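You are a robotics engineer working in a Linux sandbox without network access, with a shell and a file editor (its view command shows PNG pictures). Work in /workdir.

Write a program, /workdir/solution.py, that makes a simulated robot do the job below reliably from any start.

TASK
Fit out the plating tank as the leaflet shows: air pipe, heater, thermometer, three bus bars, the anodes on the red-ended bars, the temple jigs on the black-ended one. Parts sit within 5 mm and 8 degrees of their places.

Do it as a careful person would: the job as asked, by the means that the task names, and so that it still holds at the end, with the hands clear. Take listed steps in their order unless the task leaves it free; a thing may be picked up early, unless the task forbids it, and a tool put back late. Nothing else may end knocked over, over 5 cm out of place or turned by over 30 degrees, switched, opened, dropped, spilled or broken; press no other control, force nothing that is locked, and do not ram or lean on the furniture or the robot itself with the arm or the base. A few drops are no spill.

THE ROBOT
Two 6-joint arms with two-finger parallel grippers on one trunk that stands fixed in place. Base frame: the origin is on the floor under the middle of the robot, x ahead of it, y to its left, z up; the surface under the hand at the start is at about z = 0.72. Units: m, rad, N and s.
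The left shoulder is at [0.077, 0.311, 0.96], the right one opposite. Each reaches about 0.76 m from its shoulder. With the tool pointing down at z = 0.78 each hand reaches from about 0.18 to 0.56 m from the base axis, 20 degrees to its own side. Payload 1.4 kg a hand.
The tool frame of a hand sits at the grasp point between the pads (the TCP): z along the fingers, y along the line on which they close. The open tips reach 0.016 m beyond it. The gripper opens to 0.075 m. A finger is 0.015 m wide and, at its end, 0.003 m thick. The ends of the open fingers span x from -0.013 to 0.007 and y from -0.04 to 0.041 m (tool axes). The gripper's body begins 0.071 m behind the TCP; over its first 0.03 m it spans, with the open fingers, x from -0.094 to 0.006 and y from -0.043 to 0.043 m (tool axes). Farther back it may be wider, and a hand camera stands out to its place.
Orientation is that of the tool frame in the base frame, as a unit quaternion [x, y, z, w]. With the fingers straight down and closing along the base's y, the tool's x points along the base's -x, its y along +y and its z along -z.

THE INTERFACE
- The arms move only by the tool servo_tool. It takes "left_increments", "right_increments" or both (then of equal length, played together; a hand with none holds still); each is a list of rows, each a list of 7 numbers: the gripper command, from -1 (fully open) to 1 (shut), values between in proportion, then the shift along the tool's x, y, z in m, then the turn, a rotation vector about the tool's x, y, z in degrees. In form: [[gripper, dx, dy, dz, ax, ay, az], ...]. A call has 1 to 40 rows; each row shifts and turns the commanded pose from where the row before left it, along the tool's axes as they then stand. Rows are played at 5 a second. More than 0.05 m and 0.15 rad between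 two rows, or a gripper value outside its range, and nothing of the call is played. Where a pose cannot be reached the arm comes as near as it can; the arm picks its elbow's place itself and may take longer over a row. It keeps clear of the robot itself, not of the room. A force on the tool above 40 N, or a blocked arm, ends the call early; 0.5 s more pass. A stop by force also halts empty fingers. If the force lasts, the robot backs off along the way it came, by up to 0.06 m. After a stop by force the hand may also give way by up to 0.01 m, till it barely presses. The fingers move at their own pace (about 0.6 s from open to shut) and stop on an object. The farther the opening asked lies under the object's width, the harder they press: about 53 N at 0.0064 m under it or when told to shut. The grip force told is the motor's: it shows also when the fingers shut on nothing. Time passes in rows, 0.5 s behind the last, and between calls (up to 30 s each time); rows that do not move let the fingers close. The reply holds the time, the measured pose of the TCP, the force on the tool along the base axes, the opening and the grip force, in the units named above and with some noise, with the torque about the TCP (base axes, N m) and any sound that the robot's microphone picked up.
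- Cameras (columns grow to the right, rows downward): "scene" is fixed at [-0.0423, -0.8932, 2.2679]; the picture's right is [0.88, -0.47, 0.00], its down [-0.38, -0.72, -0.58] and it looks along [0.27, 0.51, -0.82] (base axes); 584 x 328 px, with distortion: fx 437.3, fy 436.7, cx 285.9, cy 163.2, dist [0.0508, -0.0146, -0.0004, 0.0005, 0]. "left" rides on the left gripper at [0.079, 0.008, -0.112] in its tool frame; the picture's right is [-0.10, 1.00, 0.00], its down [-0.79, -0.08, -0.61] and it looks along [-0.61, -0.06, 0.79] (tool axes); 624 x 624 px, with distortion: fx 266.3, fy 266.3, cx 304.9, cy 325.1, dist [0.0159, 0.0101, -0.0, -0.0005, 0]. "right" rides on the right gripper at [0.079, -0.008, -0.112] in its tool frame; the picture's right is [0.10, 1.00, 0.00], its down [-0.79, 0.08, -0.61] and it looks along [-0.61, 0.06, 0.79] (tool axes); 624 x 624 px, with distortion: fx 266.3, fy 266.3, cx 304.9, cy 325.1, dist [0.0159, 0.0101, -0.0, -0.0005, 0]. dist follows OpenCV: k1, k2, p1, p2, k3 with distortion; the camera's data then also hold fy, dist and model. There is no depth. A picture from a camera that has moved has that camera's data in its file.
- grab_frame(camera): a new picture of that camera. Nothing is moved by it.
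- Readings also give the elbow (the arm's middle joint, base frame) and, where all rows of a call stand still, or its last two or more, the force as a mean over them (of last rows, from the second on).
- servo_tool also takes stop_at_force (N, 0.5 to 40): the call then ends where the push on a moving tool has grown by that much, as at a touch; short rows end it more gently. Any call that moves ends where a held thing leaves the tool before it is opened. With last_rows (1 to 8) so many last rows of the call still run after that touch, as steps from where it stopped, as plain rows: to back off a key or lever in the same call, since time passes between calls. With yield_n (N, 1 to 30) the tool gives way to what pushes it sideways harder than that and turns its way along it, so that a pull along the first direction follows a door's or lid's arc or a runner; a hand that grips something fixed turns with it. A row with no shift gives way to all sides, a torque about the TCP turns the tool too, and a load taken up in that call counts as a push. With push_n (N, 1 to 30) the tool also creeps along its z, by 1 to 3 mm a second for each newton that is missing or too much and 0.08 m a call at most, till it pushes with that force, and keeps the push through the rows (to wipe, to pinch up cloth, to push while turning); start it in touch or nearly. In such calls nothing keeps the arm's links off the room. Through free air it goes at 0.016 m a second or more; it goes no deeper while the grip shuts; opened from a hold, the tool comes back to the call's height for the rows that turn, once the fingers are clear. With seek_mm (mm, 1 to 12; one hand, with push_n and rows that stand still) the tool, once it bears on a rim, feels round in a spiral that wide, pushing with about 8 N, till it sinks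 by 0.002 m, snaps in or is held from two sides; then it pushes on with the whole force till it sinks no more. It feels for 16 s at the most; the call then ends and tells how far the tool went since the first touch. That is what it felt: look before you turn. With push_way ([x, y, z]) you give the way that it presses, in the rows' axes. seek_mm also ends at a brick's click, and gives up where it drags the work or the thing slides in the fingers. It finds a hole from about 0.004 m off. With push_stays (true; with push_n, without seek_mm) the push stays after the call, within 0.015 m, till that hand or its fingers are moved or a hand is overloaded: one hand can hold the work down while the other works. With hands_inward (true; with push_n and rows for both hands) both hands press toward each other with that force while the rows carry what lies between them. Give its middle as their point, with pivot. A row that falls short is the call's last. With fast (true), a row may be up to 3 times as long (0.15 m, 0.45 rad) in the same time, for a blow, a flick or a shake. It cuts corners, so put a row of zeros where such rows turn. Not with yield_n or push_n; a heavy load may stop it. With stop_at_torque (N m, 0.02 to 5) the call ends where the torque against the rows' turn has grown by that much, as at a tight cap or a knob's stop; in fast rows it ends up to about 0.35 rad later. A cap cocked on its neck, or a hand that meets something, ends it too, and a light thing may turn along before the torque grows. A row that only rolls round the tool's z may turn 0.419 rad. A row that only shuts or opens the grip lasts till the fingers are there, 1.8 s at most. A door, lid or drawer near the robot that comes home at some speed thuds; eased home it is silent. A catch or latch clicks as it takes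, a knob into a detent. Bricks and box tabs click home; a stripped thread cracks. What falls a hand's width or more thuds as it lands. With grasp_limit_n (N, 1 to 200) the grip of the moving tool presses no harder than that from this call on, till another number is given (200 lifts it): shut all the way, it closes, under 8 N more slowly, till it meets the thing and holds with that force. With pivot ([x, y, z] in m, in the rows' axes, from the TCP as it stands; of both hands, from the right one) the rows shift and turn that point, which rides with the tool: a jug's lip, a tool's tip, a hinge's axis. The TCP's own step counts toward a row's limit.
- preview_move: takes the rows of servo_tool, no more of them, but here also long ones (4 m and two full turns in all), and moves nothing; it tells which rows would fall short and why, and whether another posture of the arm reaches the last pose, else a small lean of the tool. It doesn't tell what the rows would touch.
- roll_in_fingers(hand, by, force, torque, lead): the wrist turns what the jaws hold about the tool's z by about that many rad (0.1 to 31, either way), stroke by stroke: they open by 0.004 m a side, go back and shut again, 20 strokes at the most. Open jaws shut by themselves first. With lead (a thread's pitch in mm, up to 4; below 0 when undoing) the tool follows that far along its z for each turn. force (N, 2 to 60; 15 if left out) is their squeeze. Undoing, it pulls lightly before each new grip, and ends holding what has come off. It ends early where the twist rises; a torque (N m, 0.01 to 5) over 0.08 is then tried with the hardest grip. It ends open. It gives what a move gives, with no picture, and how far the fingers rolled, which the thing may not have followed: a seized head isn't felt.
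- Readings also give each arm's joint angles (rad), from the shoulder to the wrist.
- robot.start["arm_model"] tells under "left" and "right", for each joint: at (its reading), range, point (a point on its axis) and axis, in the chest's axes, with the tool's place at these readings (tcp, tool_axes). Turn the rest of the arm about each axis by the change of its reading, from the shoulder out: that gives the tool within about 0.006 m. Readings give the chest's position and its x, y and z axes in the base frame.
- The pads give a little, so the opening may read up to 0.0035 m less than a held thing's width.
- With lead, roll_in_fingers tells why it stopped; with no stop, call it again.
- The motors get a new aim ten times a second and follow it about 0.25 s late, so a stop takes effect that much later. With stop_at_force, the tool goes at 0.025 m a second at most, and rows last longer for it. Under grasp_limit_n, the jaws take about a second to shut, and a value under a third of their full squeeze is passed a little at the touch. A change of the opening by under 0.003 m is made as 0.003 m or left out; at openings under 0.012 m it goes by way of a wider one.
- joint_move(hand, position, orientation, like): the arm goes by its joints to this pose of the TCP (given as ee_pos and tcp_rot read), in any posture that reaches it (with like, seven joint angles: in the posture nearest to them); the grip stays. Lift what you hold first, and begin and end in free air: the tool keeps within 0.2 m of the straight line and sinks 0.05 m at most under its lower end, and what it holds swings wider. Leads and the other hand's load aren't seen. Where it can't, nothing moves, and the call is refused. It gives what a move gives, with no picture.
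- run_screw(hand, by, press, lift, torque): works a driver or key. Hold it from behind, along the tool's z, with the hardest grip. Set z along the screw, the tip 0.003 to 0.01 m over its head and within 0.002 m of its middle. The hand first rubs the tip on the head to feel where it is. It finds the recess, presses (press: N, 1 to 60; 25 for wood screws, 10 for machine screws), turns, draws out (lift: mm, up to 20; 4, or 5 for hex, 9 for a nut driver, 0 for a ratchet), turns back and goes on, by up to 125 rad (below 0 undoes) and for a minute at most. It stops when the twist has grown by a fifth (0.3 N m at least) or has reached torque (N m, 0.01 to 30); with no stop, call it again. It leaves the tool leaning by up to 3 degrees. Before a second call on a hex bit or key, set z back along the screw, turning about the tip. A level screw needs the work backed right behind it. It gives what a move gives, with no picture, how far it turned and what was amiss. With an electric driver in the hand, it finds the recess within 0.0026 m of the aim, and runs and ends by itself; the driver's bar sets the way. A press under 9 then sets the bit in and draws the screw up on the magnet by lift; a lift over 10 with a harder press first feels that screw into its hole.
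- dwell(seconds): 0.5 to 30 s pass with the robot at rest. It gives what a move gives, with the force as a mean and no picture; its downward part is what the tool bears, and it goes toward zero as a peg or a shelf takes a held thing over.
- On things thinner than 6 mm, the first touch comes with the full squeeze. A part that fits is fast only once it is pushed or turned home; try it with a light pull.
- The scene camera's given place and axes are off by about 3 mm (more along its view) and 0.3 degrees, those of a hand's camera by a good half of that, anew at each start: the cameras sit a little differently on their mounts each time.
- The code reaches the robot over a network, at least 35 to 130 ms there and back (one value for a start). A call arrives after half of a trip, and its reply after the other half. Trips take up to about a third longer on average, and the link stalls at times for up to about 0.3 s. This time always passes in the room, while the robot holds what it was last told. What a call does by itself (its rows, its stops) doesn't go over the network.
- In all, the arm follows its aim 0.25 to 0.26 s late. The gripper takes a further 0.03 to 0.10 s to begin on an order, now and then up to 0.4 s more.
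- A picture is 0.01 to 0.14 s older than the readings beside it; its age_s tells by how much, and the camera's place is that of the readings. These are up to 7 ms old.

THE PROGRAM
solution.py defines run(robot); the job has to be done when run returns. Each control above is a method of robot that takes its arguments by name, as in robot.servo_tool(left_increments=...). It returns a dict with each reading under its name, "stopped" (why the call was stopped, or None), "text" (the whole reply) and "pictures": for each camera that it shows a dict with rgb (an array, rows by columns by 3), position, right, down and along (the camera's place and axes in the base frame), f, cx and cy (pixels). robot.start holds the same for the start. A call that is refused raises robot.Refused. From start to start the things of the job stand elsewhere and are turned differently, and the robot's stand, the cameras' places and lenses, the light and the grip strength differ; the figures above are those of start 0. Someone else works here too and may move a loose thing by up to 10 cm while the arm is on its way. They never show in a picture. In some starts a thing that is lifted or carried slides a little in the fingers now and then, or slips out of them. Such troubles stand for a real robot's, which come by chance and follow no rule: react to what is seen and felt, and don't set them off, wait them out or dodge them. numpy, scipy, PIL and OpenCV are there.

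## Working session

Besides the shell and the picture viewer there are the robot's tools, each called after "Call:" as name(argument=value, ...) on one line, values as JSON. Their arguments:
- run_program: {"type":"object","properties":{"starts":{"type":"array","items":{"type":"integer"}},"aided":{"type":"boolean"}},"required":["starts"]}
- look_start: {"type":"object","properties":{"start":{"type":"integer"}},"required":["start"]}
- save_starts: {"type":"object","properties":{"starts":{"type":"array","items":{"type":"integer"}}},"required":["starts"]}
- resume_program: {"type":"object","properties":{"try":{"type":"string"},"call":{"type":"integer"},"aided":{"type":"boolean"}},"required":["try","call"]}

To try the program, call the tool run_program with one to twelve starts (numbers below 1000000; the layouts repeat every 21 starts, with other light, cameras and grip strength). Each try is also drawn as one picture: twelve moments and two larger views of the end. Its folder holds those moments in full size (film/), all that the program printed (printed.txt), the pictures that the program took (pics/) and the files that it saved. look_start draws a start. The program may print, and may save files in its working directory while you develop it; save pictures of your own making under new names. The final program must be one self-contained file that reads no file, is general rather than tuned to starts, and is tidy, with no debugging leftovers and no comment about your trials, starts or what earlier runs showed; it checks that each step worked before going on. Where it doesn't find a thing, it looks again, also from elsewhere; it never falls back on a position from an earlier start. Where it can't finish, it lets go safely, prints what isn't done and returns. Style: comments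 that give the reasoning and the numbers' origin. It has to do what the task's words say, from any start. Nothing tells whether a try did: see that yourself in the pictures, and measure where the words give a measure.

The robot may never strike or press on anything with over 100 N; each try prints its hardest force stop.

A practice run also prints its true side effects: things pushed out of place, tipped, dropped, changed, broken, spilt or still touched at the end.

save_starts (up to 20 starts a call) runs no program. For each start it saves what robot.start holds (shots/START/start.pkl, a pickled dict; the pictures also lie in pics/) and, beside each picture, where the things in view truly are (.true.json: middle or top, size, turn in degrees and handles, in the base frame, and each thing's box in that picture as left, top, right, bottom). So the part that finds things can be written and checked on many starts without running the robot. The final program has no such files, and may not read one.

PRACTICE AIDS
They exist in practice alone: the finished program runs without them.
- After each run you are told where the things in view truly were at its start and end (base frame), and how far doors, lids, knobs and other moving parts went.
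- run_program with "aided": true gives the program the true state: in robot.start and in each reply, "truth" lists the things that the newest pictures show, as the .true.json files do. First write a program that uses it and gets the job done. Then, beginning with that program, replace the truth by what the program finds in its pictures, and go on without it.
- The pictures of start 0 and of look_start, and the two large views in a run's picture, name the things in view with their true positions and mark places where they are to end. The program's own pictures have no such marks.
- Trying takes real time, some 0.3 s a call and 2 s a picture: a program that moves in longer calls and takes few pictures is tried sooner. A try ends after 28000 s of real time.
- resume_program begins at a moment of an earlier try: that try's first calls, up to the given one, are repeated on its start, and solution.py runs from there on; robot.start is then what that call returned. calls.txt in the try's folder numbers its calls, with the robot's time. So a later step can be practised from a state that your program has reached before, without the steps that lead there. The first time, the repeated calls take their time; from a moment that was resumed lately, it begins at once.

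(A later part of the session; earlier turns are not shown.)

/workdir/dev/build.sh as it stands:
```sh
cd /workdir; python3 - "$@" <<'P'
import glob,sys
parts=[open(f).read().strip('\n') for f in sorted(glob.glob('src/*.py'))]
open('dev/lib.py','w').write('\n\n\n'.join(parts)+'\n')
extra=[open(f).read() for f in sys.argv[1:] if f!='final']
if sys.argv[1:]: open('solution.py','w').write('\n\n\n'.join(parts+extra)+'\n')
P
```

```bash
ps aux | grep t64 | head; cat /tmp/bash_jobs.1000/6f63f10d3535/stdout; sort /tmp/a.txt /tmp/b.txt
```

```text
agent    11785  4.8  0.0   4320   356 ?        S    11:24   0:01 grep t64
030_42_0315 bus bar v6 sup 0.85/1592 15s tilt 68 true 65 err [1 -0 -0] ok
030_42_0515 bus bar v6 sup 0.65/2156 14s tilt 143 true 40 err [1 1 0] ok
030_42_0621 bus bar v6 sup 0.68/932 14s tilt 69 true 64 err [1 0 1] ok
030_42_0754 bus bar v6 sup 0.86/740 14s tilt 24 true 24 err [0 1 -1] ok
030_42_0816 bus bar v6 sup 0.46/888 14s tilt 26 true 90 err [-6 -5 7] BAD
030_42_0954 bus bar v6 sup 0.82/1598 14s tilt 67 true 64 err [1 1 0] ok
030_45_0343 bus bar v6 sup 0.71/1447 13s tilt 89 true 90 err [0 1 -0] ok
030_45_0501 bus bar v6 sup 0.83/1239 13s tilt 37 true 39 err [0 0 -0] ok
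030_49_0313 bus bar v6 sup 0.79/1529 13s tilt 1 true 0 err [-0 0 0] ok
030_49_0370 bus bar v3 sup 0.83/657 7s tilt 1 true 0 err [-0 0 -0] ok
030_49_0416 bus bar v6 sup 0.80/1492 13s tilt 0 true 0 err [0 0 1] ok
030_49_0585 bus bar v6 sup 0.77/895 13s tilt 1 true 0 err [0 -0 0] ok
030_49_0647 bus bar v6 sup 0.73/885 13s tilt 0 true 0 err [0 0 -1] ok
030_49_0789 bus bar v6 sup 0.76/886 13s tilt 1 true 0 err [-0 0 -0] ok
030_49_0927 bus bar v6 sup 0.79/1380 14s tilt 0 true 0 err [-0 1 0] ok
030_49_0985 bus bar v6 sup 0.82/1536 13s tilt 37 true 38 err [0 -0 -0] ok
030_49_1043 bus bar v6 sup 0.79/1330 13s tilt 64 true 59 err [-0 0 -0] ok
030_52_0308 bus bar v6 sup 0.69/1467 13s tilt 39 true 40 err [1 1 -1] ok
030_52_0374 bus bar v6 sup 0.72/1512 12s tilt 68 true 62 err [1 1 1] ok
030_52_0447 bus bar v6 sup 0.70/1523 12s tilt 69 true 64 err [1 -0 1] ok
030_52_0698 bus bar v6 sup 0.54/1465 14s tilt 120 true 90 err [-282 2 -112] BADShell command timed out.
Tool interaction exceeded 880.0 seconds.
```

```bash

```

```text
(no output)
```

```bash
pkill -f t64.py; sleep 1; free -m; cd /workdir; wc -l src/*.py; cat dev/t64.py; cat dev/b64.sh
```

```text
               total        used        free      shared  buff/cache   available
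Mem:            3984         351        3564          13         316        3633
Swap:              0           0           0
  224 src/10_geometry.py
  126 src/20_models.py
   84 src/25_kinds.py
  234 src/30_vision.py
   72 src/40_linkage.py
  171 src/50_belief.py
  166 src/55_arm.py
  304 src/60_scene.py
   82 src/65_hunt.py
  123 src/70_planner.py
  369 src/80_job.py
 1955 total
# benchmark on cached hunts: python3 dev/t64.py PATTERN [k/n] [plan]
import sys,glob,time;sys.path.insert(0,'/workdir/dev')
from snap import *
import t45
class C(Run):
        d=pickle.load(open(path,'rb'));s.d=d;s.start=d['start'];s.job=Job(s);s.snaps={r['n']:r for _,r in d['rec']};s.pics={r['n']:p for p,r in d['rec']}
    def picture(s,n):p=s.pics[n];return dict(p,rgb=cv2.imdecode(p['rgb'],1))
    def hunt(s):
        h=None
        for n in s.snaps:
            j,arm=s.at(n);part=j.belief.frames[s.d['idx']]
            if j.scene.pipe.home is None:j.scene.pipe.home=Seat(j.scene.table,0,0,0,on_table(.1,-.4,-90))
            step=[x for x in j.steps() if x.part is part][0]
            if h is None:h=Hunt(j.scene,part,[step.seat,*j.free_seats(step)])
            h.add(j.view,arm.camera)
        return j,step,h
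def describe(j,p,step):
    try:
        pl=j.plan(step);g=pl.grip
        return 'PLAN %s%s th%d L%d S%d c%.0f %s'%('astray ' if p.astray else '',pl.arm.side[0],round(np.degrees(np.arcsin(min(1,abs(g[2,1]))))),pl.lean,angle_between(pl.skew,np.eye(4))+.5,pl.cost,'' if pl.seat is step.seat else 'via')
    except Trouble:return 'NO PLAN'+('' if j.planner.escape(p)[1] else ' (caught)')
if __name__=='__main__':
    files=sorted(f for pat in sys.argv[1].split(',') for f in glob.glob('/workdir/hunts/*%s*'%pat))
    if len(sys.argv)>2 and '/' in sys.argv[2]:k,n=map(int,sys.argv[2].split('/'));files=files[k::n]
    for f in files:
        c=C(f);j,step,h=c.hunt();p=step.part;t0=time.time()
        M=h.likeliest(.1);hits=h.hits(M);W=h.fixture.pose@M;cen=apply(W,p.shape.centre-[0,0,.003*(p.name in('heater','thermometer'))])
        T=c.d['T'];t=min(T,key=lambda t:np.linalg.norm(cen-t['centre'])) if T else None
        tilt=np.degrees(np.arccos(M[2,2].clip(-1,1)));txt='%s %s v%d sup %.2f/%d %.0fs tilt %.0f'%(f[15:-4].replace('_start','_'),p.name[:7],len(h.views),hits.mean(),len(hits),time.time()-t0,tilt)
        if t:
            e=(t['centre']-cen)/MM;bad=np.linalg.norm(e)>5 or min(abs(tilt-t['tilt']),abs(180-tilt-t['tilt']))>12
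            txt+=' true %d err %s %s'%(t['tilt'],f1(e,0),'BAD' if bad else 'ok')
        h.likeliest=lambda r:M
        if 'plan' in sys.argv and h.search(.1,SEEN) and not p.sits_in(step.seat):txt+=' '+describe(j,p,step)
        print(txt,flush=True)
        if 'pic' in sys.argv:t45.picture(h,M)
bash /workdir/dev/build.sh; cd /workdir; export OMP_NUM_THREADS=1
python3 dev/t64.py $1 0/2 $2 > /tmp/a.txt 2>&1 & python3 dev/t64.py $1 1/2 $2 > /tmp/b.txt 2>&1; wait; sort /tmp/a.txt /tmp/b.txt
```

```bash
cd /workdir; cat src/65_hunt.py; cat src/30_vision.py
```

```text
# ------------------------------------------------------ finding a fallen part

class Hunt:
    """Looks for a part in any attitude, in several pictures of the spot where it was lost.

    Only edges that no known thing accounts for are counted. Poses are kept in the frame of
    the nearest fixture, since that is what each camera has just been measured against."""

    LEVELS = 2, 13, 122  # mm: the table; floors and base plates; rims, rails and bars

    def __init__(self, scene, part, seats):
        self.scene, self.part, self.shape, self.seats, self.views = scene, part, part.shape, seats, []
        self.spot = apply(part.pose, part.shape.centre)
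        self.fixture = min(scene.fixtures, key=lambda f: f.shape.depth(apply(inv(f.pose), [self.spot]))[0])
        self.last = inv(self.fixture.pose) @ part.pose
        self.random = np.random.default_rng(0)

    def local(self, shapes):
        return [(shape, inv(self.fixture.pose) @ M) for shape, M in shapes]

    def add(self, view, camera):
        scene = self.scene
        view.pose = inv(self.fixture.pose) @ camera.pose
        things, arms = self.local(scene.shapes()), self.local(sum((arm.shapes() for arm in scene.arms), []))
        view.forget(view.visible(things + arms))
        self.views.append((view, things + arms))

    def seeds(self):
        """Attitudes at each level. Whatever topples does so about its long axis x, and only then turns far."""
        for roll, yaw, level in itertools.product(range(-105, 106, 15), range(-180, 180, 15), self.LEVELS):
            if abs(roll) >= 60 or abs(yaw) <= 45:
                M = turn("z", yaw_of(self.last) + yaw) @ turn("x", roll)
                middle = apply(self.last, self.shape.centre) - apply(M, self.shape.centre)
                yield pose(p=(*middle[:2], level * MM - apply(M, self.shape.corners)[:, 2].min())) @ M

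    def shown(self, M, blinds=True):
        """For each picture, the part's edge samples in it. Edges that fall together count once."""
        for view, others in self.views:
            samples = view.visible([(self.shape, M)], others if blinds else ())
            cells = np.round(view.outline(samples)[1] / 2.5) @ [1, 1000]
            yield view, samples[np.sort(np.unique(cells, return_index=True)[1])]

    def best_of(self, M, poses, blur, blinds=True):
        """Of these poses near M, the one whose edges the pictures show best, with its score."""
        total = np.zeros(len(poses))
        for view, samples in self.shown(M, blinds):
            if len(samples):
                local = moved(samples[::len(samples) // 60 + 1], inv(M))
                total += len(samples) * view.scores(local, poses, view.response(blur))
        return total.max(), poses[total.argmax()]

    def hits(self, M):
        return np.concatenate([view.hits(samples) for view, samples in self.shown(M)])

    def likeliest(self, radius):
        """The best pose: from a coarse grid first, then from ever finer random tries round the best ones."""
        line = np.arange(-radius, radius, 7 * MM)
        shifts = np.array([pose(p=(x, y, 0)) for x in line for y in line if np.hypot(x, y) < radius])
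        seated = [inv(self.fixture.pose) @ seat.pose @ turn("x", self.part.kind.hang) for seat in self.seats]
        best = [self.best_of(M, shifts @ M, 4, False) for M in self.seeds()]
        middle, things = pose(p=self.shape.centre), self.local(self.scene.shapes() + [(FURNITURE, np.eye(4))])
        best += [(np.inf, self.best_of(M, shifts @ M, 3)[1]) for M in seated if distance(M, self.last) < 2 * radius]
        levers = np.sqrt(self.shape.size ** 2 - (self.shape.high - self.shape.centre) ** 2)  # about each of its axes
        for keep, size in ((80, 4), (40, 3), (20, 2), (12, 2), (8, 1.3), (5, 0.8), (5, 0.5)):
            spread = size * MM * np.r_[1, 1, 1, 1 / levers]
            tries = middle @ screw(spread * self.random.normal(size=(800, 6))) @ inv(middle)
            resting = (M for _, M in sorted(best, key=lambda b: -b[0])  # on something, and not in it
                       if abs(clearance([(self.shape, M)], things)) < (3 + 2 * size) * MM)
            best = [self.best_of(M, M @ tries, max(size, 1)) for M in [*itertools.islice(resting, keep), *seated]]
        return max((M for _, M in best), key=lambda M: (self.hits(M) - 0.4).sum())

    def search(self, radius, needed):
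        """Whether that share of the part's edges was found that near the spot. If so, the belief is told."""
        part, M = self.part, self.likeliest(radius)
        hits = self.hits(M)
        if hits.sum() < needed * max(len(hits), 4 * FEWEST_SAMPLES):
            return False
        part.assume(self.fixture, M, slack(1.5, 1.5, 1.5, 2, 2, 2))
        part.seat, part.lost = min(self.seats, key=lambda seat: distance(seat.pose, part.pose)), False
        if not part.astray:
            part.hand_to(part.seat.fixture)
        return True
# --------------------------------------------------------------------- vision

BINS = 12  # edge directions, 15 degrees apart


def camera_pose(picture):
    axes = np.array([picture["right"], picture["down"], picture["along"]], float).T
    return pose(Rotation.from_matrix(axes).as_matrix(), picture["position"])


class View:
    """One undistorted picture with its edge points and the pose of its camera."""

    def __init__(self, picture):
        rgb = picture["rgb"]
        self.height, self.width = rgb.shape[:2]
        self.f = np.array([picture["f"], picture.get("fy", picture["f"])])
        self.c = np.array([picture["cx"], picture["cy"]])
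        K = np.array([[self.f[0], 0, self.c[0]], [0, self.f[1], self.c[1]], [0, 0, 1]])
        mx, my = cv2.initUndistortRectifyMap(K, np.array(picture.get("dist", np.zeros(5)), float),
                                             None, K, (self.width, self.height), cv2.CV_32FC1)
        self.rgb = cv2.remap(rgb.astype(np.float32), mx, my, cv2.INTER_CUBIC,
                             borderMode=cv2.BORDER_REPLICATE).clip(1, 255)
        self.usable = (mx > 3) & (my > 3) & (mx < self.width - 4) & (my < self.height - 4)
        self.pose = camera_pose(picture)
        self._find_edges()
        self._gaps, self._maps = None, {}

    def _find_edges(self):
        # The square root evens out the contrast of dark and bright things. Colour is
        # grainier than brightness, so it is smoothed more and counts for less.
        root = np.sqrt(self.rgb)
        grey = root @ np.float32([0.3, 0.55, 0.15])
        layers = [(grey, 0.8), (0.7 * (root[..., 0] - root[..., 1]), 1.1),
                  (0.5 * (root[..., 2] - grey), 1.1)]
        xx = yy = xy = 0
        for layer, sigma in layers:
            layer = cv2.GaussianBlur(layer, (0, 0), sigma)
            gx, gy = cv2.Scharr(layer, -1, 1, 0) / 32, cv2.Scharr(layer, -1, 0, 1) / 32
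            xx, yy, xy = xx + gx * gx, yy + gy * gy, xy + gx * gy
        power = np.sqrt((xx + yy + np.hypot(xx - yy, 2 * xy)) / 2)
        angle = np.arctan2(2 * cv2.blur(xy, (3, 3)), cv2.blur(xx - yy, (3, 3))) / 2
        nx, ny = np.cos(angle), np.sin(angle)
        x, y = np.meshgrid(np.arange(self.width, dtype=np.float32), np.arange(self.height, dtype=np.float32))
        ahead, behind = (cv2.remap(power, x + s * nx, y + s * ny, cv2.INTER_CUBIC) for s in (1, -1))
        floor = max(2.8 * np.median(power), 0.05)  # most pixels show grain alone
        peak = (power > ahead) & (power >= behind) & (power > floor) & self.usable
        off = 0.5 * (behind - ahead)[peak] / (behind + ahead - 2 * power)[peak]
        self.edge_xy = np.c_[x[peak] + off * nx[peak], y[peak] + off * ny[peak]]
        self.edge_angle = angle[peak]
        self.edge_weight = np.minimum(power[peak] / (3 * floor), 1)
        self.tree = cKDTree(self._key(self.edge_xy, self.edge_angle))

    @staticmethod
    def _key(xy, angle):
        """Place and direction as one point, so that 15 degrees count as 2.5 pixels."""
        return np.c_[xy, 5 * np.cos(2 * angle), 5 * np.sin(2 * angle)]

    def match(self, xy, normal, within):
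        """For each model point: way to the nearest like edge along the normal, and its weight."""
        angle = np.arctan2(normal[:, 1], normal[:, 0])
        gap, i = self.tree.query(self._key(xy, angle), distance_upper_bound=within + 3)
        i = np.where(np.isfinite(gap), i, 0)
        good = np.isfinite(gap) & (np.cos(2 * (self.edge_angle[i] - angle)) > 0.72)
        return ((self.edge_xy[i] - xy) * normal).sum(1), good * self.edge_weight[i]

    def forget(self, samples):
        """Disregard from now on the edges that these samples account for."""
        _, xy, normal = self.outline(samples)
        for near in self.tree.query_ball_point(self._key(xy, np.arctan2(normal[:, 1], normal[:, 0])), 2.5):
            self.edge_weight[near] = 0
        self._gaps, self._maps = None, {}

    def response(self, sigma):
        """Per direction, how near an edge is, less the local mean so that clutter earns nothing."""
        if self._gaps is None:
            x, y = np.round(self.edge_xy).astype(int).T
            self._gaps = []
            for k in range(BINS):
                near = (np.cos(2 * (self.edge_angle - k * np.pi / BINS)) > 0.88) & (self.edge_weight > 0.45)
                free = np.ones((self.height, self.width), np.uint8)
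                free[y[near], x[near]] = 0
                self._gaps.append(np.minimum(cv2.distanceTransform(free, cv2.DIST_L2, 3), 99))
        if sigma not in self._maps:
            maps = [np.exp(np.float32(-0.5 / sigma ** 2) * gap * gap) for gap in self._gaps]
            self._maps[sigma] = np.array([(m - cv2.blur(m, (41, 41))) * self.usable for m in maps])
        return self._maps[sigma]

    def pixels(self, camera_points):
        return camera_points[..., :2] / np.maximum(camera_points[..., 2:], 1e-3) * self.f + self.c

    def project(self, points):
        return self.pixels(apply(inv(self.pose), points))

    def inside(self, xy):
        x, y = np.round(xy.clip(-1, 9999)).astype(int).T
        within = (x >= 0) & (y >= 0) & (x < self.width) & (y < self.height)
        return within & self.usable[y * within, x * within]

    def outline(self, samples):
        """Camera-frame points, their pixels and their normals, for samples (point, tangent, radius)."""
        to_camera = inv(self.pose)
        p, t = apply(to_camera, samples[:, :3]), samples[:, 3:6] @ to_camera[:3, :3].T
        p = p + samples[:, 6:7] * unit(np.cross(t, p))
        along = t[:, :2] * p[:, 2:] - p[:, :2] * t[:, 2:]
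        return p, self.pixels(p), unit(along[:, ::-1] * [-1, 1])

    def visible(self, things, others=()):
        """The edge samples of the things (shape, pose) that this view shows, in the room's frame."""
        samples = np.vstack([moved(shape.samples, M) for shape, M in things])
        p, xy, _ = self.outline(samples)
        tangent = samples[:, 3:6] @ self.pose[:3, :3]
        slant = np.linalg.norm(np.cross(tangent, unit(p)), axis=1)
        # Samples crowd together on far or foreshortened edges: keep one per 2 pixels or so.
        spacing = 2.5 * MM * slant * self.f[0] / np.maximum(p[:, 2], 1e-3)
        keep = (p[:, 2] > 0.02) & self.inside(xy) & (np.arange(len(p)) * 0.618 % 1 < spacing / 2)
        samples, points = samples[keep], apply(self.pose, p[keep])
        keep = ~self.hidden(points, things) & ~self.hidden(points, others, 0.5 * MM)
        return samples[keep]

    def hidden(self, points, things, grow=-0.25 * MM):
        hidden = np.zeros(len(points), bool)
        eye = self.pose[:3, 3]
        ways = unit(points - eye)
        for shape, M in things:
            centre = apply(M, shape.centre) - eye
            ahead = np.maximum(ways @ centre, 0)
            near = ~hidden & (centre @ centre - ahead ** 2 < shape.size ** 2)
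            if near.any():
                hidden[near] = shape.hides(apply(inv(M), eye), apply(inv(M), points[near]), grow)
        return hidden

    def hits(self, samples):
        """For each sample, how surely an edge lies within about a pixel of it: 0 to 1."""
        _, xy, normal = self.outline(samples)
        gap, weight = self.match(xy, normal, 1.5)
        return np.exp(-0.5 * (gap / 0.8) ** 2) * (weight > 0)

    def slopes(self, samples, frame):
        """Pixels and normals of the samples, and their gain along the normal per small motion of frame."""
        p, xy, normal = self.outline(samples)
        to_frame = inv(frame) @ self.pose
        pull = np.c_[normal * self.f, -(normal * (xy - self.c)).sum(1)] / p[:, 2:] @ to_frame[:3, :3].T
        return xy, normal, np.c_[pull, np.cross(apply(to_frame, p), pull)]

    def fit(self, groups, frames, spread, x, scale):
        """Move each frame so that its group of samples lies on edges.

        spread is the covariance of all the motions beforehand, x a guess at them that is good
        to scale pixels. Returns the motions, their covariance, and the moved groups."""
        prior, local = np.linalg.inv(spread), [moved(samples, inv(M)) for samples, M in zip(groups, frames)]
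        for scale in [s for s in (6, 3, 1.5) if s < 2 * scale] + [0.7]:
            for _ in range(5):
                poses = frames @ screw(x.reshape(-1, 6))
                groups = [moved(samples, M) for samples, M in zip(local, poses)]
                xy, normal, J = zip(*map(self.slopes, groups, poses))
                (gap, weight), J = self.match(np.vstack(xy), np.vstack(normal), 2.5 * scale), block_diag(*J)
                # Neighbouring samples share their errors, so each counts for a fifth.
                weight = 0.2 * weight / (1 + (gap / scale) ** 2) ** 2 / scale ** 2
                information = J.T * weight @ J + prior
                step = np.linalg.solve(information, J.T @ (weight * gap) - prior @ x)
                x = x + step
                if np.abs(J @ step).max() < 0.1 * scale:
                    break
        return x, np.linalg.inv(information), groups

    def guesses(self, samples, frame, spread, count, budget=6000, within=np.inf):
        """The likeliest motions of frame as (score, motion, pixels to which it is good).

        They come from a grid over 2.5 standard deviations, laid out along the motions
        that show most in the picture and as fine as the budget allows. within says to
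        how many pixels the frame's place in the picture is known already."""
        J, root = self.slopes(samples, frame)[2], np.linalg.cholesky(spread)
        axes = root @ np.linalg.eigh(root.T @ J.T @ J @ root)[1]
        # A motion may show in a few edges alone, such as the ends of a bar: go by those.
        gains, step = 0.6 * np.percentile(np.abs(J @ axes), 96, axis=0) + 1e-9, 2.0
        ranges = 1 / np.hypot(1 / gains, 1 / within)
        if ranges.max() < 1.2:
            return [(0.0, np.zeros(6), 1.5)]
        while np.prod(2 * (2.5 * ranges // step) + 1) > 2 * budget:
            step *= 1.4
        grid = np.stack(np.meshgrid(*[np.arange(-n, n + 1) for n in 2.5 * ranges // step]), -1).reshape(-1, 6)
        grid = grid[np.linalg.norm(grid * step / ranges, axis=1) < 2.7]
        motions = grid * step / gains @ axes.T
        scores = self.scores(moved(samples, inv(frame)), frame @ screw(motions), self.response(0.6 * step))
        return [(scores[i], motions[i], 0.7 * step) for i in best_apart(scores, grid, 2.5, count)]

    def fine_guesses(self, samples, frame, spread, within):
        """The same, with a finer grid round each coarse guess."""
        result = []
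        for score, x, scale in self.guesses(samples, frame, spread, 4, within=within):
            if scale > 2:
                there = frame @ screw(x)
                score, more, scale = self.guesses(moved(samples, there @ inv(frame)), there, spread, 1,
                                                  3000, 0.8 * scale)[0]
                x = x + more
            result.append((x, scale))
        return result

    def scores(self, samples, poses, maps):
        """For many poses at once, how well a thing's samples meet edges."""
        samples = samples[::len(samples) // 200 + 1]
        p = self.outline(moved(samples, poses[len(poses) // 2]))[0]
        p = apply(inv(poses[len(poses) // 2]) @ self.pose, p)
        ends = np.vstack([p, p + MM * samples[:, 3:6]])
        ends = np.c_[ends, np.ones(len(ends))].T.astype(np.float32)
        lens = np.array([[self.f[0], 0, self.c[0]], [0, self.f[1], self.c[1]], [0, 0, 1]]) @ inv(self.pose)[:3]
        result, n = [], len(p)
        for batch in np.array_split((lens @ poses).astype(np.float32), len(poses) // 500 + 1):
            x, y, z = (batch.reshape(-1, 4) @ ends).reshape(len(batch), 3, -1).transpose(1, 0, 2)
            x, y = x / z.clip(1e-3), y / z.clip(1e-3)
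            k = np.rint(np.arctan2(x[:, n:] - x[:, :n], y[:, :n] - y[:, n:]) * (BINS / np.pi)).astype(int) % BINS
            x, y = (np.rint(a[:, :n].clip(0, size - 1)).astype(int) for a, size in ((x, self.width), (y, self.height)))
            result.append(maps[k, y, x].mean(1))
        return np.concatenate(result)

    def colours(self, points, others=()):
        """The colours at those of the points that can be seen."""
        xy = self.project(points)
        x, y = np.round(xy[self.inside(xy) & ~self.hidden(points, others)]).astype(int).T
        return self.rgb[y, x]


def moved(samples, M):
    return np.c_[apply(M, samples[:, :3]), samples[:, 3:6] @ M[:3, :3].T, samples[:, 6]]


def best_apart(scores, grid, gap, count):
    """Indices of the best scores whose grid points lie at least gap apart."""
    scores, chosen = scores.copy(), []
    while len(chosen) < count and np.isfinite(scores.max()):
        chosen.append(int(scores.argmax()))
        scores[np.linalg.norm(grid - grid[chosen[-1]], axis=1) < gap] = -np.inf
    return chosen
```

```bash
cd /workdir; cat src/80_job.py
```

```text
# -------------------------------------------------------------------- the job

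PARKED = {"left": hand_at((320, 420, 1030), 0, 15), "right": hand_at((320, -420, 1030), 0, 15)}
LOOKOUTS = {"left": [hand_at((370, 220, 1050), 0, 12), hand_at((430, 100, 1030), -25, 25),
                     hand_at((370, 330, 1050), -15, 12)],
            "right": [hand_at((370, -250, 1050), 0, 12), hand_at((430, -130, 1020), 25, 25),
                      hand_at((370, -380, 1050), 10, 12)]}
HOVER = 0.93  # a hand this high clears everything on the table by 30 mm

# A part, its seat, a name for the step, and free seats where it can wait for a new grip.
Step = collections.namedtuple("Step", "part seat name spare_seats", defaults=[()])


class Job:
    def __init__(self, robot):
        self.belief = Belief()
        self.arms = self.left, self.right = [Arm(robot, self.belief, side) for side in ("left", "right")]
        self.scene = Scene(self.belief, self.arms)
        self.planner = Planner(self.scene)
        self.busy = self.left  # the arm that moved last
        self.view, self.supports = None, {}  # the last picture, and the share of each fixture's edges found in it
        self.needed = SEEN  # a fixture with a lower share is looked for afresh

    # -- looking

    def look(self, arm, without=None):
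        """Take a picture and measure what it shows, but for a part that is to be measured by itself."""
        self.view = arm.picture()
        self.supports = self.scene.anchor(self.view, arm.camera, (arm.held, without))

    def lookouts(self):
        """Look from one lookout after the other, with each hand in turn and the busy one first."""
        for number, arm in itertools.product(range(3), sorted(self.arms, key=lambda arm: arm is not self.busy)):
            self.travel(arm, LOOKOUTS[arm.side][number])
            self.look(arm)
            yield number, arm

    def survey(self):
        """Find everything. Two pictures with each hand also teach the belief that arm's errors."""
        scene = self.scene
        near = {self.left: [scene.tank, scene.anode_stand, scene.holder],
                self.right: [scene.tank, scene.rest, scene.jig_stand, scene.pipe]}
        for number, arm in self.lookouts():
            for thing in scene.fixtures + [scene.pipe]:
                if thing.lost and (number or thing in near[arm]):
                    scene.search_table(self.view, arm.camera, thing)
            if scene.rest.located and scene.bars[0].shape is BAR:
                scene.tell_bars_apart(self.view, arm.camera)
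            if number and arm is self.right and all(t.located and t.shape is not BAR for t in scene.things):
                return
        raise Stuck("not to be made out: " + ", ".join(t.name for t in scene.things if t.lost or t.shape is BAR))

    def find_fixture(self, fixture):
        expected = fixture.pose
        for _, arm in self.lookouts():
            self.scene.search_table(self.view, arm.camera, fixture)
            if fixture.located:
                if distance(fixture.pose, expected) < 5 * MM:  # a false alarm: the view at work must be a poor one
                    self.needed -= 0.1
                return
        raise Stuck("the %s is not to be seen" % fixture.name)

    def vantages(self, spot):
        """Hand poses from which a camera looks steeply down on the spot, from three sides with each hand."""
        for arm in sorted(self.arms, key=lambda arm: arm is not self.busy):
            shoulder, way = arm.linkage.base[:2], spot[:2] - arm.linkage.base[:2]
            point = shoulder + unit(way) * min(np.linalg.norm(way), 0.5)
            for roll in (-75, 0, 75) if np.linalg.norm(way) < 0.7 else ():
                yield arm, hand_at((*point / MM, HOVER / MM + 10), np.degrees(np.arctan2(*way[::-1])), 20) @ turn("z", roll)

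    def find_part(self, step):
        """Look from several sides for a part that has fallen or is not where it was."""
        hunt = Hunt(self.scene, step.part, [step.seat, *self.free_seats(step)])
        for arm, tool in self.vantages(hunt.spot):
            arm.grip = -1.0
            self.travel(arm, tool)
            self.look(arm)
            hunt.add(self.view, arm.camera)
        if not (hunt.views and (hunt.search(0.1, SEEN) or hunt.search(0.22, SEEN - 0.06))):
            raise Stuck("the %s is not to be seen" % step.part.name)

    def check_source(self, arm, part):
        """Look at a part that is about to be taken."""
        expected, fixture = part.pose, part.parent
        self.look(arm, part)
        if not self.scene.observe_resting(self.view, arm.camera, part):
            fixture_gone = self.supports.get(fixture, 1) < self.needed
            (fixture if fixture_gone else part).lost = True
            raise Trouble("the %s is not where it was" % part.name)
        if distance(part.pose, expected) > 12 * MM or angle_between(part.pose, expected) > 8:
            raise Trouble("the %s has been moved" % part.name)

    def check_hold(self, arm):
        """Look at the part in the hand, which may have slid or fallen out."""
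        part, expected = arm.held, arm.held.value
        self.look(arm)
        if arm.opening < 2:
            raise Trouble("the %s has fallen out of the hand" % part.name)
        if not self.scene.observe_held(self.view, arm):
            raise Trouble("the %s cannot be made out in the hand" % part.name)
        if distance(part.value, expected) > 6 * MM or angle_between(part.value, expected) > 5:
            raise Trouble("the %s has slid in the fingers" % part.name)

    def check_seat(self, arm, seat):
        """Look at the part in the hand and at where it is going."""
        expected = seat.pose
        self.check_hold(arm)
        if self.supports.get(seat.fixture, 1) < self.needed:
            seat.fixture.lost = True
            raise Trouble("the %s is not where it was" % seat.fixture.name)
        if distance(seat.pose, expected) > 12 * MM:
            raise Trouble("the %s has been moved" % seat.fixture.name)

    # -- moving

    def travel(self, arm, goal):
        """Through free air, with the other hand out of the way."""
        other = self.left if arm is self.right else self.right
        if goal is not PARKED[arm.side] and distance(other.hand.pose, PARKED[other.side]) > 40 * MM:
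            self.travel(other, PARKED[other.side])
        self.busy = arm
        if not arm.in_step:
            arm.get_in_step()
        arm.go(self.planner.route(arm, goal))

    def withdraw(self, arm):
        """Straight up, until the hand and its load are above the rest or the arm's reach ends."""
        if arm.held and arm.opening < 2:  # shut fingers: the part has fallen out
            arm.held.hand_to(self.scene.table)
            arm.held.lost, arm.held = True, None
        here = arm.hand.pose
        lowest = apply(arm.held.pose, arm.held.shape.corners)[:, 2].min() if arm.held else here[2, 3] - 0.06
        heights = [h for h in range(8, int((0.865 - lowest) / MM), 4) if arm.links.margin(raised(here, h)) > 3 * MM]
        if heights:
            arm.creep(here, raised(here, heights[-1]), arm.FINGERTIPS, 10)

    # -- one part

    def close_on(self, part, plan):
        arm = plan.arm

        def grasp(height=0):
            return raised(part.pose @ plan.skew @ plan.grip, height)

        arm.grip = 1 - (plan.width + JAW_ROOM) / 37.5
        self.travel(arm, grasp(max(45, (HOVER - grasp()[2, 3]) / MM)))
        self.check_source(arm, part)
        arm.go([grasp(38)])
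        self.check_source(arm, part)
        free = arm.creep(grasp(38), grasp(), arm.FINGERTIPS, 5)
        self.check_source(arm, part)
        if free:
            arm.settle(grasp(), arm.FINGERTIPS, 1.5)
        elif distance(arm.hand.pose, grasp()) > 5 * MM:
            raise Trouble("something is in the fingers' way")
        arm.open_to(0)
        if not plan.width - 3.5 < arm.opening < plan.width + 1.5:
            arm.open_to(plan.width + JAW_ROOM)
            raise Trouble("the fingers did not close on the %s" % part.name)

    def pick(self, part, plan):
        arm, kind = plan.arm, part.kind
        self.close_on(part, plan)
        self.scene.take(arm, part, plan)
        self.check_hold(arm)
        poses, steps = self.planner.way_out(part, part)
        way = [M @ inv(part.value) for M in poses]
        tips = apply(part.value, kind.tips)
        if not all(arm.creep(*leg, tips, step) for *leg, step in zip(way, way[1:], steps)) and arm.opening > 2:
            arm.creep(arm.hand.pose, way[0], tips, 3)  # pulling on would take its fixture along
            self.release(arm, part.seat)
            raise Trouble("the %s does not come free" % part.name)
        arm.links.shake(size=2)
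        part.loosen(slack(0.5, 0.2, 0.5, 0.5, 1, 0.5), inv(part.value))
        self.check_hold(arm)

    def lower(self, plan, passed):
        """Bring the part down into its seat, with a look at each stop. The stops are noted in passed."""
        arm, seat, part = plan.arm, plan.seat, plan.arm.held
        kind, last = part.kind, len(part.kind.way_in) - 1

        def tool(stop):
            # The way starts 12 mm early, for the trims to settle, and ends a little below the seat.
            extra = {-1: 12, last: -1.5}.get(stop, 0)
            return raised(poses_in(seat, kind, plan.lean)[max(stop, 0)] @ inv(part.value), extra)

        self.travel(arm, tool(-1))
        part.loosen(slack(0.3, 0.1, 0.3, 0.3, 0.5, 0.3), inv(part.value))
        for stop in range(last + 1):
            self.check_seat(arm, seat)
            passed.append(arm.hand.pose)
            if not arm.creep(tool(stop - 1), tool(stop), apply(part.value, kind.tips), kind.way_in[stop][3]):
                break
        self.check_seat(arm, seat)
        seated = apply(poses_in(seat, kind, plan.lean)[last], kind.tips)
        if (apply(part.pose, kind.tips) - seated)[:, 2].max() > 3.5 * MM:
            raise Trouble("the %s is held up on its way in" % part.name)

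    def put(self, plan):
        arm, seat, part, passed = plan.arm, plan.seat, plan.arm.held, []
        try:
            self.lower(plan, passed)
        except Trouble:
            for tool in passed[:0:-1]:  # back out the way it came in
                if arm.opening > 2 and tool[2, 3] > arm.hand.pose[2, 3] + 2 * MM:
                    arm.creep(arm.hand.pose, tool, apply(part.value, part.kind.tips), 8)
            raise
        self.release(arm, seat)

    def release(self, arm, seat):
        part = arm.held
        arm.open_to(arm.opening + JAW_ROOM)
        self.scene.leave(arm, seat)
        arm.creep(arm.hand.pose, raised(arm.hand.pose, 36), arm.FINGERTIPS, 12)
        self.look(arm, part)
        part.lost = not self.scene.observe_resting(self.view, arm.camera, part)

    def make_room(self, step):
        """A bar sticks out of the tank by 26 mm, and a stand may be closer than that: draw it away.

        The soft arm gives up to 25 mm before a loaded stand slides, so each pull is longer than the last."""
        scene, tank = self.scene, self.scene.tank.pose
        for stand, way in itertools.product((scene.anode_stand, scene.jig_stand), (18, 26, 34, 42)):
            if clearance([(step.part.shape, step.seat.pose)], [(stand.shape, stand.pose)]) < 3 * MM:
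                pull = pose(p=way * MM * tank[:3, 0] * np.sign((inv(tank) @ stand.pose)[0, 3]))
                plan = self.planner.transfer(stand, Seat(scene.table, 0, 0, 0, pull @ stand.pose), stand)
                if plan:
                    self.close_on(stand, plan)
                    arm = plan.arm
                    arm.play([arm.aim_at(raised(pull @ arm.hand.pose, 5))], 4)  # lifting eases the friction
                    arm.play([arm.aim_at(arm.hand.pose)], 4)
                    arm.open_to(plan.width + JAW_ROOM)
                    self.withdraw(arm)
                    stand.lost = True
                    self.find_fixture(stand)

    def free_seats(self, step):
        """The seats where this part could wait for a new grip."""
        part = step.part
        return [seat for seat in (*step.spare_seats, part.home) if not part.sits_in(seat)
                and clearance([(part.shape, raised(seat.pose, 2))], self.scene.shapes([part, seat.fixture])) > -2 * MM]

    def plan(self, step):
        """Straight to the seat, unless it is clearly easier by way of a free place, with a new grip there."""
        part, transfer = step.part, self.planner.transfer
        direct = transfer(part, step.seat, part)
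        options = [(direct.cost, direct)] if direct else []
        for seat in self.free_seats(step):
            legs = transfer(part, seat, part), transfer(part, step.seat, seat)
            if all(legs):
                options.append((max(leg.cost for leg in legs) + 2, legs[0]))
        if not options:
            part.lost = part.parent.lost = True  # they may have been measured wrongly
            raise Trouble("no hand reaches with the %s" % part.name)
        return min(options, key=lambda option: option[0])[1]

    def replan(self, step, goal):
        """For a part that is in the hand already: on to its goal if that is still in reach."""
        part, goals = step.part, [goal, *self.free_seats(step)]
        # A part that has slid toward the fingertips goes back for a new grip, if that is the shorter way.
        if distance(inv(part.value), inv(self.busy.first_hold)) > 6 * MM:
            if distance(part.pose, part.seat.pose) < distance(part.pose, goal.pose):
                goals.insert(0, part.seat)
        for seat in goals:
            plan = self.planner.transfer(part, seat)
            if plan:
                return plan
        raise Stuck("the %s cannot be set down as it is held" % part.name)

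    def install(self, step):
        """Bring a part to its seat, taking up again from wherever something went wrong."""
        part, plan, self.needed = step.part, None, SEEN
        for attempt in range(12):
            try:
                for fixture in self.scene.fixtures:
                    if fixture.lost:
                        self.find_fixture(fixture)
                if part.lost:
                    self.find_part(step)
                if part.sits_in(step.seat):
                    return
                if self.busy.held:
                    plan = self.replan(step, plan.seat)
                else:
                    if attempt < 3:  # after that, the room that there is must do
                        self.make_room(step)
                    plan = self.plan(step)
                    self.pick(part, plan)
                self.put(plan)
            except Trouble as trouble:
                print("Trying again: %s." % trouble)
            self.withdraw(self.busy)
        raise Stuck("the %s would not go into its place" % part.name)

    # -- the whole

    def steps(self):
        """The leaflet's steps in order. Places are in the tank's frame, from the leaflet's plan view."""
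        scene, tank = self.scene, self.scene.tank
        far, near, black = sorted(scene.bars, key=lambda bar: bar.shape is BLACK_BAR)
        # The far anodes go first, so that no hand has to reach over a hung one. Only the left
        # hand may reach the anodes' stand and only the right one their places: they can
        # change hands at the near left place, which is filled last.
        places = [(far, 50, "far right"), (far, -50, "far left"), (near, 50, "near right"), (near, -50, "near left")]
        return [Step(scene.pipe, Seat(tank, 0, 0, 7.8), "air pipe"),
                Step(scene.heater, Seat(tank, -111, 26, 118), "heater"),
                Step(scene.thermometer, Seat(tank, 111, 26, 118), "thermometer"),
                Step(far, Seat(tank, 0, 48, 117.7), "far red bar"),
                Step(black, Seat(tank, 0, 0, 117.7), "black bar"),
                Step(near, Seat(tank, 0, -48, 117.7), "near red bar"),
                *[Step(anode, BarSeat(tank, bar, u), name + " anode", (BarSeat(tank, near, -50),))
                  for anode, (bar, u, name) in zip(scene.anodes, places)],
                Step(scene.jigs[0], BarSeat(tank, black, 60), "right jig"),
                Step(scene.jigs[1], BarSeat(tank, black, -60), "left jig")]

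    def audit(self, steps):
        """Look these steps over from both sides, and mend them: a later one may have knocked a part out of place."""
        seen = set()
        for arm in self.arms:
            self.travel(arm, LOOKOUTS[arm.side][1])
            self.look(arm)
            seen |= {step for step in steps if self.scene.observe_resting(self.view, arm.camera, step.part)}
        for step in steps:
            step.part.lost = step not in seen
            self.install(step)

    def fit_out(self):
        self.survey()
        pipe, *steps = self.steps()
        rods, bars, hooks = steps[:2], steps[2:5], steps[5:]
        for step in [pipe] + rods + bars:
            self.install(step)
        self.audit(bars)  # while nothing hangs on them yet
        for step in hooks:
            self.install(step)
        self.audit(rods + hooks)

    def let_go(self, arm):
        """Put the part back where it came from; failing that, lower it until it rests on something."""
        plan = self.planner.transfer(arm.held, arm.held.seat)
        with contextlib.suppress(Trouble):
            if plan:
                self.put(plan)
        if arm.held:
            part, here = arm.held, arm.hand.pose
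            height = apply(part.pose, part.shape.corners)[:, 2].min() - TABLE
            arm.creep(here, raised(here, -height / MM), arm.FINGERTIPS, 5)
            arm.open_to(arm.opening + JAW_ROOM)
            part.hand_to(self.scene.table)
            arm.held = None
        self.withdraw(arm)

    def finish(self):
        """Empty and park the hands, and say what is left to do."""
        if self.busy.held:
            self.let_go(self.busy)
        with contextlib.suppress(Trouble):
            self.travel(self.busy, PARKED[self.busy.side])
        left_over = [step.name for step in self.steps() if not step.part.sits_in(step.seat)]
        print("Not done: %s." % ", ".join(left_over) if left_over else "The tank is fitted out.")


def run(robot):
    job = Job(robot)
    try:
        job.fit_out()
    except Exception as reason:  # whatever it is, the hands must let go safely
        print("Giving up: %s." % reason)
    job.finish()
```

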